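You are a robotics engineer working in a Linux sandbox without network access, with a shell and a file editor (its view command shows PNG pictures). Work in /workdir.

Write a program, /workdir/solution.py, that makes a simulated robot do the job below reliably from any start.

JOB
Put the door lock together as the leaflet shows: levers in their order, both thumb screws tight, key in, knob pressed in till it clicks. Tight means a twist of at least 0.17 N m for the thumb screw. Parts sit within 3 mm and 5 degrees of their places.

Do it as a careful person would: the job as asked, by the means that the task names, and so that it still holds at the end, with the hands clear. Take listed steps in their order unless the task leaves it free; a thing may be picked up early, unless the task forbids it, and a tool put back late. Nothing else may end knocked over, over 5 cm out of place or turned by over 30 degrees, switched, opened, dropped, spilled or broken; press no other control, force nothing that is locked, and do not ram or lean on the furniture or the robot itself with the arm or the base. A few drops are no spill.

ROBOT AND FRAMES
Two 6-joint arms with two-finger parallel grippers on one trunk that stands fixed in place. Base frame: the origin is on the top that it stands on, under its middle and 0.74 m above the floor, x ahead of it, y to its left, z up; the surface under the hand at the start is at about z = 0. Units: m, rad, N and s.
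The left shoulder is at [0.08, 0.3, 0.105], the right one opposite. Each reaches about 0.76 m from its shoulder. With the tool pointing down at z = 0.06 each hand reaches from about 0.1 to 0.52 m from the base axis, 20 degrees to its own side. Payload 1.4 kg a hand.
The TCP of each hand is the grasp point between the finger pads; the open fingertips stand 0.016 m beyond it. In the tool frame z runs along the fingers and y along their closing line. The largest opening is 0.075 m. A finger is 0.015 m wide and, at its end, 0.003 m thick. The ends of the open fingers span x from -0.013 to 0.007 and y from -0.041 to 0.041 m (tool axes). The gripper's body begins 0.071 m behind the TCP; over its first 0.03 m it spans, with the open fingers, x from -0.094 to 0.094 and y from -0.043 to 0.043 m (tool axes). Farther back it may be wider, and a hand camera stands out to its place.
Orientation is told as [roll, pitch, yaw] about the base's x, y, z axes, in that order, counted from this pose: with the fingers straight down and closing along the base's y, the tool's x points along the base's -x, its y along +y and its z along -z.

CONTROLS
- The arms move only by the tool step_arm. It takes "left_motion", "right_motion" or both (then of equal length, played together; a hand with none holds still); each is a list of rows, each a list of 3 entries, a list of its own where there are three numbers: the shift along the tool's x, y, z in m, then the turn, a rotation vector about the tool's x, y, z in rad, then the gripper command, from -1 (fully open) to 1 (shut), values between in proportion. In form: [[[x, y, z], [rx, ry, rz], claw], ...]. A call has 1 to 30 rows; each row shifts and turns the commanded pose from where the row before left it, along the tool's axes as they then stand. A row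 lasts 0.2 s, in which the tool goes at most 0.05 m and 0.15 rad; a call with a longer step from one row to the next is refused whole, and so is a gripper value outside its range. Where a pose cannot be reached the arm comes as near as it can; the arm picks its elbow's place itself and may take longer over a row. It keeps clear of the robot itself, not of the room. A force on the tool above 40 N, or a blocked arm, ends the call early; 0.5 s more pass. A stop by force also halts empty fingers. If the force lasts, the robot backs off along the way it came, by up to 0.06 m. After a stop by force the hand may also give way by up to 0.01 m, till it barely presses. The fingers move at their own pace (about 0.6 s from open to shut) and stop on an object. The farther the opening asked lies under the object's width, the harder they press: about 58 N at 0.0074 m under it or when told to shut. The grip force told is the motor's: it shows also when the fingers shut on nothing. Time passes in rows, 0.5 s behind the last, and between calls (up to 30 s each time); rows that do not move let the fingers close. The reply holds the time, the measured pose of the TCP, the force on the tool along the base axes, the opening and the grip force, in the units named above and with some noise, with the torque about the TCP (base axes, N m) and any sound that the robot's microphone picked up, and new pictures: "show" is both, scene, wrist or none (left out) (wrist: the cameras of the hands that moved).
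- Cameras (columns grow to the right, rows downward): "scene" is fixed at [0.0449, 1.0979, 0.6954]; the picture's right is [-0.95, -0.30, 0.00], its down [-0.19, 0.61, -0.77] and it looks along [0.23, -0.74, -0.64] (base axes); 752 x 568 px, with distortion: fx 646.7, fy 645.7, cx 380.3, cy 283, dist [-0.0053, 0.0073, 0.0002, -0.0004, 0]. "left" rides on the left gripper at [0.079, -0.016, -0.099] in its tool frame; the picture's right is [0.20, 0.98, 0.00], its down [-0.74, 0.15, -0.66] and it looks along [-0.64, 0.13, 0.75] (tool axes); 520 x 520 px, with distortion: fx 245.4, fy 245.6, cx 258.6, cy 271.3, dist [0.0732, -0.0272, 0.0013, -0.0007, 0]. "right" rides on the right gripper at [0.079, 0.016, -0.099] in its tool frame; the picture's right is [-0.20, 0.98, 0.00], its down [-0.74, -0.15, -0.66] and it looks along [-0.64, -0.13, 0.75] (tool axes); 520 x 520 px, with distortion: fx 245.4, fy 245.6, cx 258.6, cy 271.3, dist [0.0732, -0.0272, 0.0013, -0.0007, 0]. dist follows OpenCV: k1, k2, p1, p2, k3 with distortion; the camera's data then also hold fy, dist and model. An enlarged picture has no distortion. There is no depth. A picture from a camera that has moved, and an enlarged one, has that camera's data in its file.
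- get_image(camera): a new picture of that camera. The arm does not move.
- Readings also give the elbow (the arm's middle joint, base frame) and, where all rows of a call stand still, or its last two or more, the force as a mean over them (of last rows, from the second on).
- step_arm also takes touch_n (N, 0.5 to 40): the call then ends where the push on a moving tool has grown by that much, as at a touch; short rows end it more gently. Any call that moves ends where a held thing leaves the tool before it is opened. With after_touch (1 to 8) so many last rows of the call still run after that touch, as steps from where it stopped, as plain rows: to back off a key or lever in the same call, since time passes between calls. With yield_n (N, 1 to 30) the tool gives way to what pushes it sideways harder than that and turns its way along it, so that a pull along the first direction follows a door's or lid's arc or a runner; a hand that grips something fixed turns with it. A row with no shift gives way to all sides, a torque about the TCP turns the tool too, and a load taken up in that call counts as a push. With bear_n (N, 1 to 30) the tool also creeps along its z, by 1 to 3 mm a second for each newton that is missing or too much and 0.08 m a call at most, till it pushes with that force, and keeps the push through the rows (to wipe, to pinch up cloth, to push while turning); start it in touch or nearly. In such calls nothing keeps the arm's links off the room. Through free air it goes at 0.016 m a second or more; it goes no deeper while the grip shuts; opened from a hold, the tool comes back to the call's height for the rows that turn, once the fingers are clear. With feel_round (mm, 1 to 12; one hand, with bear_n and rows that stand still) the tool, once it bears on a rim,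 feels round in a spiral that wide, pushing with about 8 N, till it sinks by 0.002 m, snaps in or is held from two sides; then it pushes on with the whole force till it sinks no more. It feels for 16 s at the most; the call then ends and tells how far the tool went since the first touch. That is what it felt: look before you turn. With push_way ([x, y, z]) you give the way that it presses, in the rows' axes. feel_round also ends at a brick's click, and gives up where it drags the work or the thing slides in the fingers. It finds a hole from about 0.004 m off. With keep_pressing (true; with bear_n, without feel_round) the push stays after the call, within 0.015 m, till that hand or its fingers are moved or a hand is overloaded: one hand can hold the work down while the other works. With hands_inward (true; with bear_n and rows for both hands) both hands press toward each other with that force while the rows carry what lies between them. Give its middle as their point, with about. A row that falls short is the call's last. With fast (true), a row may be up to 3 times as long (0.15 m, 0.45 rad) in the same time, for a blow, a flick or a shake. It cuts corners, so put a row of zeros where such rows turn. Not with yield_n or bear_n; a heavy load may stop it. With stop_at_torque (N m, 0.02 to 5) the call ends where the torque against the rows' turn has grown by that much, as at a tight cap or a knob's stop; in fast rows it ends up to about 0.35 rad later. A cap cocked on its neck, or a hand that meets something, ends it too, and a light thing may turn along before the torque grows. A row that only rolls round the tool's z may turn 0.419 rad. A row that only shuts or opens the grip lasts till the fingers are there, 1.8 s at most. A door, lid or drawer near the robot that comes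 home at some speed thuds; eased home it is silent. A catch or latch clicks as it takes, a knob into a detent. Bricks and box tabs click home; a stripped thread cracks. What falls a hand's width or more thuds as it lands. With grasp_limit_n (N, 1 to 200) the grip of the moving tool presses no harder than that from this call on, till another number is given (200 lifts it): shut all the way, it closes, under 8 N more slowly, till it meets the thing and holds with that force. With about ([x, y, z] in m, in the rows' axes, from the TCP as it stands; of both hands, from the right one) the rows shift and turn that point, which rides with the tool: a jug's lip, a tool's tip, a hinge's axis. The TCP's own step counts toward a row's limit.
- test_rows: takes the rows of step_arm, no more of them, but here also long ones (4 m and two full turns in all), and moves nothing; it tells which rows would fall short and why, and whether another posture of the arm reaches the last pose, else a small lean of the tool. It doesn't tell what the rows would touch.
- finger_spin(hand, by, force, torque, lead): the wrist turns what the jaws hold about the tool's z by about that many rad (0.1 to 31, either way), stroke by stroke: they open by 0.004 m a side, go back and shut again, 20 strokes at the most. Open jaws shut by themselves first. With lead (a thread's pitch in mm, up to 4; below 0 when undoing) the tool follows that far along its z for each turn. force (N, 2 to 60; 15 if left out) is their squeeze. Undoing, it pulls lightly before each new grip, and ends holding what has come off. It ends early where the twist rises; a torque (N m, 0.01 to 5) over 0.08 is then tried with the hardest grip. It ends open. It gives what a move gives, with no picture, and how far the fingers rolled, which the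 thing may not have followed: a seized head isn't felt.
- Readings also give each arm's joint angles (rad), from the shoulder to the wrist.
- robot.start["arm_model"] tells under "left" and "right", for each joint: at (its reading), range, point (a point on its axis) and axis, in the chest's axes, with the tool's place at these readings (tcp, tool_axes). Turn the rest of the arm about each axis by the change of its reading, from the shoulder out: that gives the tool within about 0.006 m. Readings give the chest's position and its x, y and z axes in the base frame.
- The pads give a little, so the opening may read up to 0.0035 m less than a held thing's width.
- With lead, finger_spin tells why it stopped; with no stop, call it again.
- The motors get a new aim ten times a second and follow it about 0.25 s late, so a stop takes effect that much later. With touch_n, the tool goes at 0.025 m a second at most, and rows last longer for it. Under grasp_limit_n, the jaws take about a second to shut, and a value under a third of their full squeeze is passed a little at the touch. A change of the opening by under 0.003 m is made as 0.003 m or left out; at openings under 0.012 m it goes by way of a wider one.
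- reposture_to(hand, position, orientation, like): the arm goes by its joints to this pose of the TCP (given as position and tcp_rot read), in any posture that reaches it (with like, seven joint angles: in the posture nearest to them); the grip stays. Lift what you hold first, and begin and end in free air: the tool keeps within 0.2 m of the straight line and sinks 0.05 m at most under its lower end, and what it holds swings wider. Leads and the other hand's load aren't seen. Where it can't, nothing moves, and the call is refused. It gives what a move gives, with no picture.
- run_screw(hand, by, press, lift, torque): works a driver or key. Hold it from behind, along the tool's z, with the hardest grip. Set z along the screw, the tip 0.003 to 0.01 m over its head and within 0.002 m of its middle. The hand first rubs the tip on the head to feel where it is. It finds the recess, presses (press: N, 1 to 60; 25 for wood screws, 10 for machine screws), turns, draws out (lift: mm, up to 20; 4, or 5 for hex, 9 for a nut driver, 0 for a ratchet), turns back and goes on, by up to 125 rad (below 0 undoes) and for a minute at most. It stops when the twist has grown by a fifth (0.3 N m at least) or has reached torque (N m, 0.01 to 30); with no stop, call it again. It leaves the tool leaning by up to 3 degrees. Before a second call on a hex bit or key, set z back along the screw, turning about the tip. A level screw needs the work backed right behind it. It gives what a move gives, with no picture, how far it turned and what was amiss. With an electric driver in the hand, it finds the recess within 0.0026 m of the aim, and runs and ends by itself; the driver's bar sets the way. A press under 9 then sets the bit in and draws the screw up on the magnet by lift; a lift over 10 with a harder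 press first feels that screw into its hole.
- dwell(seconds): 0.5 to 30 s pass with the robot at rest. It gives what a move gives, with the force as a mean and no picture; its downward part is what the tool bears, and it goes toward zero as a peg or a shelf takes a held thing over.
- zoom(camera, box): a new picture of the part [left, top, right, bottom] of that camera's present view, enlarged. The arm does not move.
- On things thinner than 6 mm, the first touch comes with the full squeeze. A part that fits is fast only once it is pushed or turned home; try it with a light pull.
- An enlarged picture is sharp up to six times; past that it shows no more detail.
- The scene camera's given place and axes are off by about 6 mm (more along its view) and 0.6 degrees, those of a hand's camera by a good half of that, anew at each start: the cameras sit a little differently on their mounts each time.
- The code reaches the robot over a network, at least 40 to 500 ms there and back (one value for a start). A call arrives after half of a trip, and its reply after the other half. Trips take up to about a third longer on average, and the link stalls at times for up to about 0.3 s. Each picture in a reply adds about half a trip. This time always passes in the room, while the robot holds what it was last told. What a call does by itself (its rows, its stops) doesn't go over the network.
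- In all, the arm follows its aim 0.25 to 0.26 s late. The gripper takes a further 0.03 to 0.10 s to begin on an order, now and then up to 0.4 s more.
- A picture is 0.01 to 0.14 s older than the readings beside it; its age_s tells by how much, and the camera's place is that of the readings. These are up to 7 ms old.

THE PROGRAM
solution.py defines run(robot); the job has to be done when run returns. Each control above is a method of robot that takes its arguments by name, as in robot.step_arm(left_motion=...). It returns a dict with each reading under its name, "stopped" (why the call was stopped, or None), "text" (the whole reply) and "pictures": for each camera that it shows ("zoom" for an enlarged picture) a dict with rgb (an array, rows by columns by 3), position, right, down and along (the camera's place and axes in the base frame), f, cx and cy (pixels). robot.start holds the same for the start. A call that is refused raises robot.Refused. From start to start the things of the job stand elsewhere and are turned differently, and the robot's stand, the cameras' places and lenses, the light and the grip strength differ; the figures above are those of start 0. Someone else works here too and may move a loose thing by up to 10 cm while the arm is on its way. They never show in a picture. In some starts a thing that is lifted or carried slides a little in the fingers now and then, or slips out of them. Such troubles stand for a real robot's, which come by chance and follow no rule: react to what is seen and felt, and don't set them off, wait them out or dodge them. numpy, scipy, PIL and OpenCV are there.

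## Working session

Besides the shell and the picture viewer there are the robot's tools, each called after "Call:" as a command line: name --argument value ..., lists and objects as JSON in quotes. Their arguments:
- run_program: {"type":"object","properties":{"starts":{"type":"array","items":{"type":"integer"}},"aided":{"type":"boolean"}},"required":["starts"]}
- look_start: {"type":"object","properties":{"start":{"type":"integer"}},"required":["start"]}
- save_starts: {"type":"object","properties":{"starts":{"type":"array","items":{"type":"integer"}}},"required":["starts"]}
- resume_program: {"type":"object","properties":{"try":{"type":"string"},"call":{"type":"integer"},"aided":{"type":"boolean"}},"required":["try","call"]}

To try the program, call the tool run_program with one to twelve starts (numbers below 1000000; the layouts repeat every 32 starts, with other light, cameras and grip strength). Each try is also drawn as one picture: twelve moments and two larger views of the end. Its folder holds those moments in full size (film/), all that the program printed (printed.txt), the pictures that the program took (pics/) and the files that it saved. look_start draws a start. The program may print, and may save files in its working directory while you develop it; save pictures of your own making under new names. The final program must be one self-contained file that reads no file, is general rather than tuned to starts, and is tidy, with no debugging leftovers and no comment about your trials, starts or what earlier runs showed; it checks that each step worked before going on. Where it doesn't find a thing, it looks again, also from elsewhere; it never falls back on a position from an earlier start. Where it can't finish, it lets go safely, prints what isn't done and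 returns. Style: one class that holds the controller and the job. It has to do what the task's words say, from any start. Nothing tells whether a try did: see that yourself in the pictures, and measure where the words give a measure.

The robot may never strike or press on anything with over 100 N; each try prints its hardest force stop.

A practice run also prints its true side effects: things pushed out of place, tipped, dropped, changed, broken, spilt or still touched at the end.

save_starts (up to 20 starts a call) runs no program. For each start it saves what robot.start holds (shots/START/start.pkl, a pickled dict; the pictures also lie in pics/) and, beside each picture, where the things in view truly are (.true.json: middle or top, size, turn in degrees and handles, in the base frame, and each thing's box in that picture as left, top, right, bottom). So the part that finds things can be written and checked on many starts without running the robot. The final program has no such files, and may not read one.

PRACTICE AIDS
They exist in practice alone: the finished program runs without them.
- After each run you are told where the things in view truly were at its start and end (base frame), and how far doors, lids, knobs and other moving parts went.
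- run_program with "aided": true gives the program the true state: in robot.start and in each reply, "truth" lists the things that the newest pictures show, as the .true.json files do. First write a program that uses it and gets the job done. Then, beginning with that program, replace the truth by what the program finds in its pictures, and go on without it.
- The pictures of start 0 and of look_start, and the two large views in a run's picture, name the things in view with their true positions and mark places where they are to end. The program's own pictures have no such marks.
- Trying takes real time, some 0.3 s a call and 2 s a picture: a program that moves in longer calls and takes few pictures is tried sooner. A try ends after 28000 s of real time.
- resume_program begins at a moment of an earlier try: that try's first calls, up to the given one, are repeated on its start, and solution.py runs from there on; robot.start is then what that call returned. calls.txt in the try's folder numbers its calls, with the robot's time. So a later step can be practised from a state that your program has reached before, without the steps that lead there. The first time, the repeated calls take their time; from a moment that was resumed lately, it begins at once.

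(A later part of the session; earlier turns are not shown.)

View /workdir/view/m.jpg

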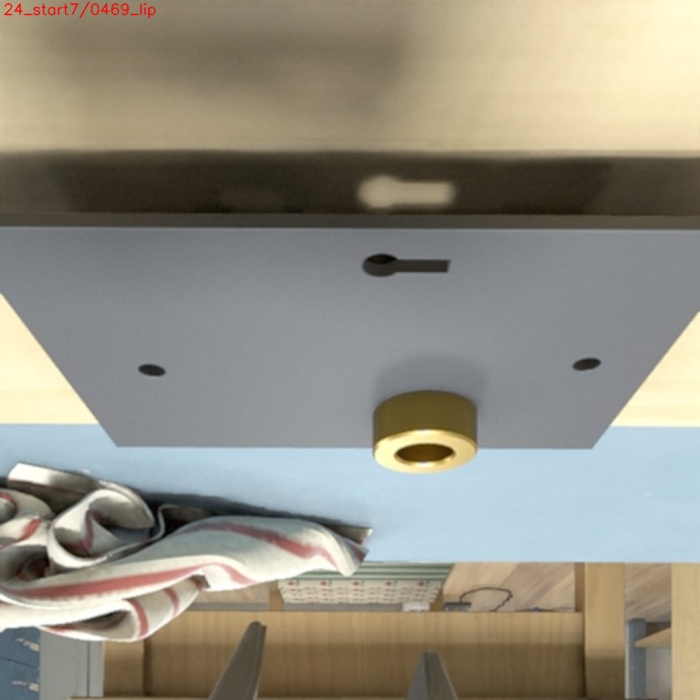

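Call:
resume_program --try "021_start7" --call 263 --aided true

```text
start 7: the program ran to its end; ended at 1006 s after 253 calls; force stops 0; side effects: none; picture: runs/026_start7/film.png
truly, at the start (base frame, m): latch bolt middle [0.435, 0.495, 0.022], turned -90.0 degrees; spindle follower middle [0.378, 0.406, 0.026], turned -109.0 degrees; coil spring middle [0.505, 0.267, 0.006], turned -81.0 degrees; dead bolt middle [0.173, 0.532, 0.022], turned -75.0 degrees; brass lock lever middle [0.31, 0.064, 0.023], turned -90.0 degrees; copper lock lever middle [0.2, 0.064, 0.023], turned -90.0 degrees; blued lock lever middle [0.255, 0.064, 0.023], turned -90.0 degrees; lock cover middle [0.425, 0.035, 0.03], turned -90.0 degrees; door key middle [0.205, 0.198, 0.05], turned -90.0 degrees; thumb screw middle [0.284, 0.557, 0.025], turned 174.0 degrees; thumb screw middle [0.219, 0.421, 0.025], turned 55.0 degrees; door knob middle [0.317, 0.607, 0.027], turned -112.0 degrees; lock case middle [0.33, 0.25, 0.026], turned -90.0 degrees; lock parts board middle [0.33, 0.25, 0.026], turned -90.0 degrees; door lock leaflet middle [0.61, 0.516, 0.133], turned -91.0 degrees; striped cloth middle [0.626, -0.116, 0.026], its own corners [[0.558, -0.107, 0.001], [0.621, -0.235, 0.001], [0.604, -0.209, 0.057], [0.653, 0.046, 0.001]], 18% lying open
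truly, at the end (base frame, m): latch bolt middle [0.356, 0.226, 0.029], turned -90.0 degrees; spindle follower middle [0.357, 0.274, 0.03], turned -90.0 degrees; coil spring middle [0.505, 0.267, 0.006], turned -81.0 degrees; dead bolt middle [0.308, 0.223, 0.029], turned -90.0 degrees; copper lock lever middle [0.2, 0.064, 0.023], turned -90.0 degrees; blued lock lever middle [0.255, 0.064, 0.023], turned -90.0 degrees; lock cover middle [0.331, 0.25, 0.045], turned -90.0 degrees; door key middle [0.205, 0.197, 0.05], turned -90.0 degrees; thumb screw middle [0.328, 0.308, 0.043], turned 105.0 degrees; thumb screw middle [0.219, 0.421, 0.025], turned 55.0 degrees; door knob middle [0.317, 0.607, 0.027], turned -112.0 degrees; lock case middle [0.33, 0.25, 0.026], turned -90.0 degrees; lock parts board middle [0.33, 0.25, 0.026], turned -90.0 degrees; striped cloth middle [0.626, -0.116, 0.026], its own corners [[0.558, -0.107, 0.001], [0.621, -0.235, 0.001], [0.604, -0.209, 0.057], [0.653, 0.046, 0.001]], 18% lying open; door lock leaflet middle [0.61, 0.516, 0.133], turned -91.0 degrees
True [-0.2  0.   2.1  1.1  1.6  1.5] [ 0.1  0.   2.1  1.1  1.6 -1.5]
{'name': 'thumb screw', 'centre': [0.328, 0.308, 0.048], 'size': [0.023, 0.023, 0.025], 'yaw': 127.0, 'tilt': 0, 'foot_top_z': [0.036, 0.061]}
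['latch bolt', 'follower', 'dead bolt', 'brass lever', 'cover', 'first screw'] 516 1161.887258529663
```

```bash
cd /workdir; grep -E "STROKE|crack|STOP" runs/026*/log.txt | cut -c1-260; cat dev/x1.py
```

```text
STROKE F8 g6 e0[0 0 1] Tz0.06 lag-32 e[ 0 -1  0] Tz0.04 lag-33 e[ 0 -1  0] Tz0.07 lag-33 e[ 0 -1 -1] turn None z48
STROKE F8 g7 e0[ 0 -2  0] Tz0.05 lag-37 e[ 1 -2 -1] Tz0.08 lag-39 e[ 0 -1 -1] Tz0.06 lag-37 e[-1 -1 -1] turn None z47
STROKE F8 g7 e0[0 0 1] Tz0.05 lag-27 e[0 0 0] Tz0.07 lag-39 e[ 0 -1  0] Tz0.08 lag-39 e[ 0 -1  0] turn None z47
STROKE F8 g6 e0[ 0 -1  0] Tz0.09 lag-34 e[ 0 -1  0] Tz0.10 lag-27 e[ 0 -1 -1] Tz0.07 lag-33 e[ 0 -1 -1] turn None z47
STROKE F8 g7 e0[ 0 -1  0] Tz0.11 lag-34 e[ 0 -1  0] Tz0.10 lag-35 e[ 0 -1  0] Tz0.08 lag-35 e[ 0 -1  0] turn None z46
STROKE F8 g6 e0[0 1 0] Tz0.10 lag-32 e[ 1 -1  0] Tz0.06 lag-35 e[ 0 -1  0] Tz0.06 lag-32 e[-1 -1  0] turn None z46
STROKE F8 g7 e0[ 0 -1 -1] Tz0.11 lag-34 e[ 0 -1 -1] Tz0.10 lag-35 e[ 0 -1 -1] Tz0.10 lag-37 e[ 0 -1 -1] turn None z45
STROKE F8 g6 e0[ 0 -1 -1] Tz0.09 lag-41 e[ 0 -1  0] Tz0.09 lag-42 e[ 0 -1 -1] Tz0.07 lag-42 e[ 0 -1 -1] turn None z45
STROKE F8 g7 e0[0 0 0] Tz0.09 lag-36 e[ 0 -1  0] Tz0.13 lag-33 e[ 0 -1  0] Tz0.03 lag-39 e[-1 -1  0] turn None z45
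STROKE F8 g7 e0[0 0 0] Tz0.13 lag-36 e[0 0 0] Tz0.09 lag-39 e[0 0 0] Tz0.08 lag-40 e[ 0 -1  0] turn None z44
STROKE F8 g6 e0[0 1 1] Tz0.09 lag-34 e[ 0 -1  0] Tz0.08 lag-33 e[-1 -1  0] Tz0.08 lag-39 e[-1 -1  0] turn None z44
STROKE F8 g7 e0[0 1 0] Tz0.09 lag-36 e[ 0 -1  0] Tz0.15 lag-44 e[ 0 -1 -1] Tz0.16 lag-49 e[ 0 -1 -1] turn None z44
STROKE F12 g10 e0[-1  2  1] Tz0.12 lag-39 e[ 0 -1  0] Tz0.12 lag-42 e[ 0 -1  0] Tz0.14 lag-42 e[ 0 -1 -1] turn None z44
STROKE F16 g13 e0[ 0  1 -1] Tz0.18 lag-48 e[0 0 0] Tz0.15 lag-49 e[ 0  0 -1] Tz0.16 lag-53 e[ 0  0 -1] turn None z44
STROKE F22 g19 e0[ 0 -1 -1] Tz0.22 lag-57 e[ 1 -2 -1] Tz0.19 lag-58 e[ 2  3 -1] Tz0.18 lag-58 e[-1 -1 -1] turn None z44
STROKE F30 g30 e0[-1  2  0] Tz0.34 lag-64 e[-1  1  0] Tz0.34 lag-65 e[ 0 -1 -1] Tz0.29 lag-67 e[-1  0  0] turn None z44
STROKE F40 g33 e0[ 0  0 -1] Tz0.42 lag-69 e[-1  0 -1] Tz0.42 lag-67 e[ 1  1 -1] Tz0.37 lag-70 e[ 0 -1 -1] turn None z44
STROKE F58 g56 e0[ 0  0 -1] Tz0.26 lag-58 e[-1  0 -1] Tz0.38 lag-67 e[ 1  2 -1] Tz0.51 lag-74 e[ 1 -1 -1] turn None z43
from lock import *
def tr(s):
    r=s.robot.get_image(camera='left'); t=[t for t in r.get('truth',[]) if t['name']=='thumb screw']
    t=min(t,key=lambda t:np.hypot(t['centre'][0]-.328,t['centre'][1]-.308)); return t
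def spin(s,name,forces):
    part=s.parts[name]; place=pose(.0027*Z)@part.seat
    g=part.grips[np.argmin(part.grips[:,2,2])]; T=place@part.turns@g; q,r=s.solve(T); mid=T[np.argmin(abs(q[:,5])+9*~r)]
    arc=mid@spun(np.outer(np.linspace(-1.65,1.65,34),Z)); s.opening=.034
    Q,r=s.solve(arc); print(r.all(),Q[0],Q[-1])
    s.travel(s.above(arc[-1],.03)); s.anchor(s.look(s.case.middle,.15)); s.travel(s.above(arc[0],.03)); s.anchor(s.look(s.case.middle,.15))
    s.settle(pose(.016*Z)@arc[0]); s.see_lock(s.look(s.case.middle,.12)); s.settle(pose(.005*Z)@arc[0]); s.shift(arc[0],.003,False)
    print(tr(s))
    for F in forces:
        Q=s.solve(arc)[0]; e0=(s.tool()-arc[0])[:3,3]*1e3
        s.set_fingers(0,grasp_limit_n=F); s.play([s.command]*2); out=[]
        for k in range(3):
            s.glide(Q[1+11*k:12+11*k],.035,False); r=s.reply
            out.append('Tz%.2f lag%.0f e%s'%(r['left_wrist_torque'][2],(s.command-s.bias-s.q)[5]*1e3,np.round((s.tool()-arc[11+11*k])[:3,3]*1e3).astype(int)))
        g=r['left_grasp_force']; t=tr(s); line='F%d g%.0f e0%s %s turn %s z%.0f'%(F,g,np.round(e0).astype(int),' '.join(out),t.get('turn_deg',t.get('turn')),t['centre'][2]*1e3); s.log('STROKE',line)
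        s.set_fingers(.034); s.glide(Q[::-1][1:],.04); s.shake(Q[0])
```

```bash
cd /workdir; wc -l src/*.py; cat src/p0_head.py src/p1_shapes.py
```

```text
   80 src/p0_head.py
  196 src/p1_shapes.py
  172 src/p2_parts.py
  186 src/p3_vision.py
  285 src/p4_ctrl.py
  319 src/p5_see.py
  359 src/p6_work.py
 1597 total
"""Puts the door lock together with the left arm, guided by its hand camera.

Things are found by fitting their known edges to the pictures. The lock case is the frame of reference
(origin under its middle, x toward the bolt ends, z up); each sight of it also corrects the arm's model.
"""
from functools import lru_cache
from types import SimpleNamespace as NS

import cv2
import numpy as np
from scipy import ndimage
from scipy.spatial import cKDTree
from scipy.spatial.transform import Rotation

MM, DEG = 1e-3, np.pi / 180
X, Y, Z = np.eye(3)


# ---------------------------------------------------------------- poses

def unit(v):
    v = np.asarray(v, float)
    return v / np.maximum(np.linalg.norm(v, axis=-1, keepdims=True), 1e-12)


def norm(v):
    return np.linalg.norm(v, axis=-1)


def turn(vector):
    vector = np.array(vector, float)
    return Rotation.from_rotvec(vector.reshape(-1, 3)).as_matrix().reshape(vector.shape + (3,))


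def turn_of(p):
    return Rotation.from_matrix(p[..., :3, :3].reshape(-1, 3, 3)).as_rotvec().reshape(p.shape[:-2] + (3,))


def pose(place=(0, 0, 0), axes=np.eye(3)):
    out = np.zeros(np.broadcast_shapes(np.shape(place)[:-1], np.shape(axes)[:-2]) + (4, 4))
    out[..., :3, :3], out[..., :3, 3], out[..., 3, 3] = axes, place, 1
    return out


def spun(vector):
    return pose(axes=turn(vector))


def inv(p):
    back = np.swapaxes(p[..., :3, :3], -1, -2)
    return pose(-(back @ p[..., :3, 3:])[..., 0], back)


def carry(p, points):
    """Points given in a pose's frame (or in each of several poses), in the outer frame."""
    points = np.asarray(points)
    return points @ np.swapaxes(p[..., :3, :3], -1, -2) + (p[..., None, :3, 3] if points.ndim > 1 else p[..., :3, 3])


def nudged(p, twist, pivot):
    """The pose turned about a pivot and shifted, both in the outer frame."""
    return pose(pivot + twist[..., :3], turn(twist[..., 3:])) @ pose(-pivot) @ p


def twist_to(p, q, pivot):
    """The twist about a pivot that takes pose p to pose q."""
    change = pose(-pivot) @ q @ inv(p) @ pose(pivot)
    return np.concatenate([change[..., :3, 3], turn_of(change)], -1)


def squared_up(axes):
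    u, _, v = np.linalg.svd(axes)
    return u @ v


def spread(shift, angle):
    """An information matrix from standard deviations in mm and degrees."""
    return np.diag(np.r_[np.broadcast_to(shift, 3) * MM, np.broadcast_to(angle, 3) * DEG] ** -2.0)


# ---------------------------------------------------------------- shapes, drawn in mm

def rect(x0, x1, y0, y1):
    return [(x0, y0), (x1, y0), (x1, y1), (x0, y1)]


def prism(ring, z0, z1, cut=False, top=None):
    """An upright solid over a ring of corners; `top` is the ring at z1 if it tapers."""
    low, high = np.c_[ring, np.full(len(ring), z0)], np.c_[ring if top is None else top, np.full(len(ring), z1)]
    return NS(kind='prism', low=low * 1.0, high=high * 1.0, cut=cut, hull=np.vstack([low, high]))


def lathe(profile, at=(0, 0), cut=False):
    """An upright round solid from its (radius, height) profile, listed from the bottom up."""
    profile = np.array(profile, float)
    hull = [(at[0] + s * r, at[1] + s * r, z) for r, z in profile for s in (-1, 1)]
    return NS(kind='lathe', profile=profile, at=np.array([*at, 0.0]), cut=cut, hull=np.array(hull))


def wire(line, radius):
    """A round wire along closely spaced points."""
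    return NS(kind='wire', line=line, radius=radius, cut=False, hull=np.vstack([line - radius, line + radius]))


def post(x, y, a, b, z0, z1, z2, chamfer):
    body, tip = (rect(x - a + c, x + a - c, y - b + c, y + b - c) for c in (0, chamfer))
    return [prism(body, z0, z1), prism(body, z1, z2, top=tip)]


def within(solid, p):
    if solid.kind == 'wire':
        return cKDTree(solid.line).query(p, distance_upper_bound=solid.radius)[0] < solid.radius
    if solid.kind == 'lathe':
        r, z = solid.profile.T
        return norm((p - solid.at)[:, :2]) < np.interp(p[:, 2], z + 1e-6 * np.arange(len(z)), r, left=-1, right=-1)
    x, y, z = p.T
    t = (z - solid.low[0, 2]) / (solid.high[0, 2] - solid.low[0, 2])
    corners = [low[:2, None] + t * (high - low)[:2, None] for low, high in zip(solid.low, solid.high)]
    odd = np.zeros(len(p), bool)
    for (ax, ay), (bx, by) in zip(corners, corners[1:] + corners[:1]):
        odd ^= ((ay > y) != (by > y)) & (((x - ax) * (by - ay) - (y - ay) * (bx - ax)) * (by - ay) < 0)
    return odd & (t > 0) & (t < 1)


def filled(solids, points):
    out = np.zeros(len(points), bool)
    for solid in solids:
        near = np.flatnonzero(((points > solid.hull.min(0)) & (points < solid.hull.max(0))).all(1))
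        out[near[within(solid, points[near])]] = not solid.cut
    return out


def along(a, b, pitch):
    n = max(1, round(norm(b - a) / pitch))
    return a + np.outer((np.arange(n) + 0.5) / n, b - a)


def solid_edges(solid, pitch):
    """Samples of a solid's edges (point, direction) and of its round sides (centre, axis, radius, slope)."""
    edges, sides = [], []
    if solid.kind == 'prism':
        ways = unit(np.roll(solid.low, -1, 0) - solid.low)
        sharp = np.sum(ways * np.roll(ways, 1, 0), 1) < 0.8
        lines = [pair for ring in (solid.low, solid.high) for pair in zip(ring, np.roll(ring, -1, 0))]
        for a, b in lines + list(zip(solid.low[sharp], solid.high[sharp])):
            edges += [(*p, *unit(b - a)) for p in along(a, b, pitch)]
    elif solid.kind == 'lathe':
        line = np.vstack([(0, solid.profile[0, 1]), solid.profile, (0, solid.profile[-1, 1])])
        ways = unit(np.diff(line, axis=0))
        for (r, z), before, after in zip(solid.profile, ways, ways[1:]):
            if before @ after < 0.8:
                for a in np.linspace(0, 2 * np.pi, max(12, int(2 * np.pi * r / pitch)), endpoint=False):
                    edges.append((*solid.at + (r * np.cos(a), r * np.sin(a), z), -np.sin(a), np.cos(a), 0))
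        for a, b, way in zip(solid.profile, solid.profile[1:], ways[1:]):
            if way[1] > 0.1 and not solid.cut:
                sides += [(*solid.at + z * Z, *Z, r, -way[0] / way[1]) for r, z in along(a, b, pitch)]
    else:
        every = max(1, round(pitch / norm(solid.line[1] - solid.line[0])))
        sides = [(*p, *way, solid.radius, 0) for p, way in zip(solid.line, unit(np.gradient(solid.line, axis=0)))][::every]
    return np.reshape(edges, (-1, 6)), np.reshape(sides, (-1, 8))


def build(solids, pitch=1.2, cell=0.5):
    """A shape (m): its edges and round sides for finding it, its filling and skin for sight and clearance."""
    edges, sides = (np.vstack(each) for each in zip(*(solid_edges(s, pitch) for s in solids)))
    across = unit(np.cross(edges[:, 3:], (0.37, 0.53, 0.76)))
    angles = np.linspace(0, 2 * np.pi, 24, endpoint=False)[:, None, None]
    ring = np.cos(angles) * across + np.sin(angles) * np.cross(edges[:, 3:], across)
    share = filled(solids, (edges[:, :3] + 0.2 * ring).reshape(-1, 3)).reshape(24, -1).sum(0)
    edges = edges[(share > 1) & (share < 23) & (np.abs(share - 12) > 1)]
    hull = np.vstack([s.hull for s in solids if not s.cut])
    low, high = hull.min(0), hull.max(0)
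    shape = NS(edge=edges[:, :3] * MM, way=edges[:, 3:], centre=sides[:, :3] * MM, axis=sides[:, 3:6],
               radius=sides[:, 6] * MM, slope=sides[:, 7], low=low * MM, high=high * MM, cell=cell * MM,
               middle=(low + high) / 2 * MM, size=norm(high - low) * MM, core=None, members=())
    if cell:
        corner = low - 1.13 * cell
        grid = np.zeros(np.ceil((high - corner) / cell + 1).astype(int), bool)
        for solid in solids:
            first, last = (np.clip((v - corner) / cell, 0, np.array(grid.shape) - 1).astype(int)
                           for v in (solid.hull.min(0), solid.hull.max(0)))
            for k in range(first[2], last[2] + 1):
                cells = np.mgrid[first[0]:last[0] + 1, first[1]:last[1] + 1, k:k + 1].reshape(3, -1).T
                grid[tuple(cells[within(solid, corner + (cells + 0.5) * cell)].T)] = not solid.cut
        shape.corner, shape.core = corner * MM, ndimage.binary_erosion(grid)
        skin = (corner + (np.argwhere(grid & ~shape.core) + 0.5) * cell) * MM
        shape.tree, shape.skin = cKDTree(thinned(skin, MM)), thinned(skin, 3 * MM)
    return shape


def thinned(points, spacing):
    cells = np.floor((points - points.min(0)) / spacing).astype(np.int64)
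    return points[np.unique(cells @ (1, 1 << 20, 1 << 40), return_index=True)[1]]


def block(x0, x1, y0, y1, z0, z1):
    return build([prism(rect(x0, x1, y0, y1), z0, z1)], pitch=3, cell=0)


def joined(members, middle, size):
    """One shape out of several (shape, pose), for finding them together."""
    return NS(members=members, middle=middle, size=size)


def in_core(shape, cells):
    return shape.core.ravel()[np.ravel_multi_index(cells.astype(np.int32).T, shape.core.shape, mode='clip')]


def distance(shape, points, most):
    """How far the points lie from the shape, up to a limit."""
    out = norm(np.maximum(np.maximum(shape.low - points, points - shape.high), 0))
    near = out < most
    if shape.core is not None and near.any():
        outside = ~in_core(shape, (points[near] - shape.corner) / shape.cell)
        out[near] = np.minimum(shape.tree.query(points[near], distance_upper_bound=most)[0] - shape.cell / 2, most) * outside
    return np.minimum(out, most)


def hidden(shape, points, eye):
    """Which points the shape hides from the eye (all in the shape's frame)."""
    rays = unit(eye - points) + 1e-12
    a, b = (shape.low - points) / rays, (shape.high - points) / rays
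    enter, leave = np.maximum(np.minimum(a, b).max(1), 0.5 * MM), np.minimum(np.maximum(a, b).min(1), norm(eye - points))
    if shape.core is None:
        return leave > enter + MM
    out, live = np.zeros(len(points), bool), np.flatnonzero(leave > enter)
    start = ((points + rays * np.minimum(enter, 1)[:, None] - shape.corner) / shape.cell).astype(np.float32)
    rays, left, steps = rays.astype(np.float32), (leave - enter) / shape.cell, np.arange(0, 36, 1.5, dtype=np.float32)
    while len(live):
        out[live] = in_core(shape, start[live, None] + rays[live, None] * steps[:, None]).any(0)
        steps = steps + 36
        live = live[~out[live] & (left[live] > steps[0])]
    return out


def in_sight(points, eye, things):
    """Which points none of the things (shape, pose) hides."""
    out = np.ones(len(points), bool)
    if len(points):
        way = unit(points.mean(0) - eye)
        cone = np.arccos(np.clip(unit(points - eye) @ way, -1, 1).min())
    for shape, place in things:
        middle = carry(place, shape.middle) - eye
        if out.any() and np.arccos(min(unit(middle) @ way, 1)) < cone + 2 * np.arctan(shape.size / 2 / norm(middle)):
            out[out] = ~hidden(shape, carry(inv(place), points[out]), carry(inv(place), eye))
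    return out


def outline(shape, place, eye, others=(), most=None):
    """The shape's edge points that the eye sees, with the normals of their planes of sight, in the outer frame."""
    if shape.members:
        each = [(member, place @ where) for member, where in shape.members]
        found = [outline(*it, eye, [*others, *each[:i], *each[i + 1:]], most) for i, it in enumerate(each)]
        return tuple(np.vstack(v) for v in zip(*found))
    e = carry(inv(place), eye)
    every = 1 + (len(shape.edge) + 2 * len(shape.radius)) // most if most else 1
    points = shape.edge[::every]
    normals = np.cross(unit(points - e), shape.way[::every])
    keep = norm(normals) > 0.25
    points, normals = points[keep], unit(normals[keep])
    if len(shape.radius):
        centre, axis, radius, slope = (v[::every] for v in (shape.centre, shape.axis, shape.radius, shape.slope))
        height = np.sum((e - centre) * axis, 1)
        out = e - centre - height[:, None] * axis
        cos = ((radius - slope * height) / np.maximum(norm(out), 1e-9))[:, None]
        keep = np.abs(cos[:, 0]) < 0.97
        aside = np.sqrt(1 - np.minimum(cos ** 2, 1)) * np.cross(axis, unit(out))
        for side in (cos * unit(out) + aside, cos * unit(out) - aside):
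            points = np.vstack([points, (centre + radius[:, None] * side)[keep]])
            normals = np.vstack([normals, unit(side + slope[:, None] * axis)[keep]])
    keep = ~hidden(shape, points, e)
    points, normals = carry(place, points[keep]), normals[keep] @ place[:3, :3].T
    keep = in_sight(points, eye, others)
    return points[keep], normals[keep]
```

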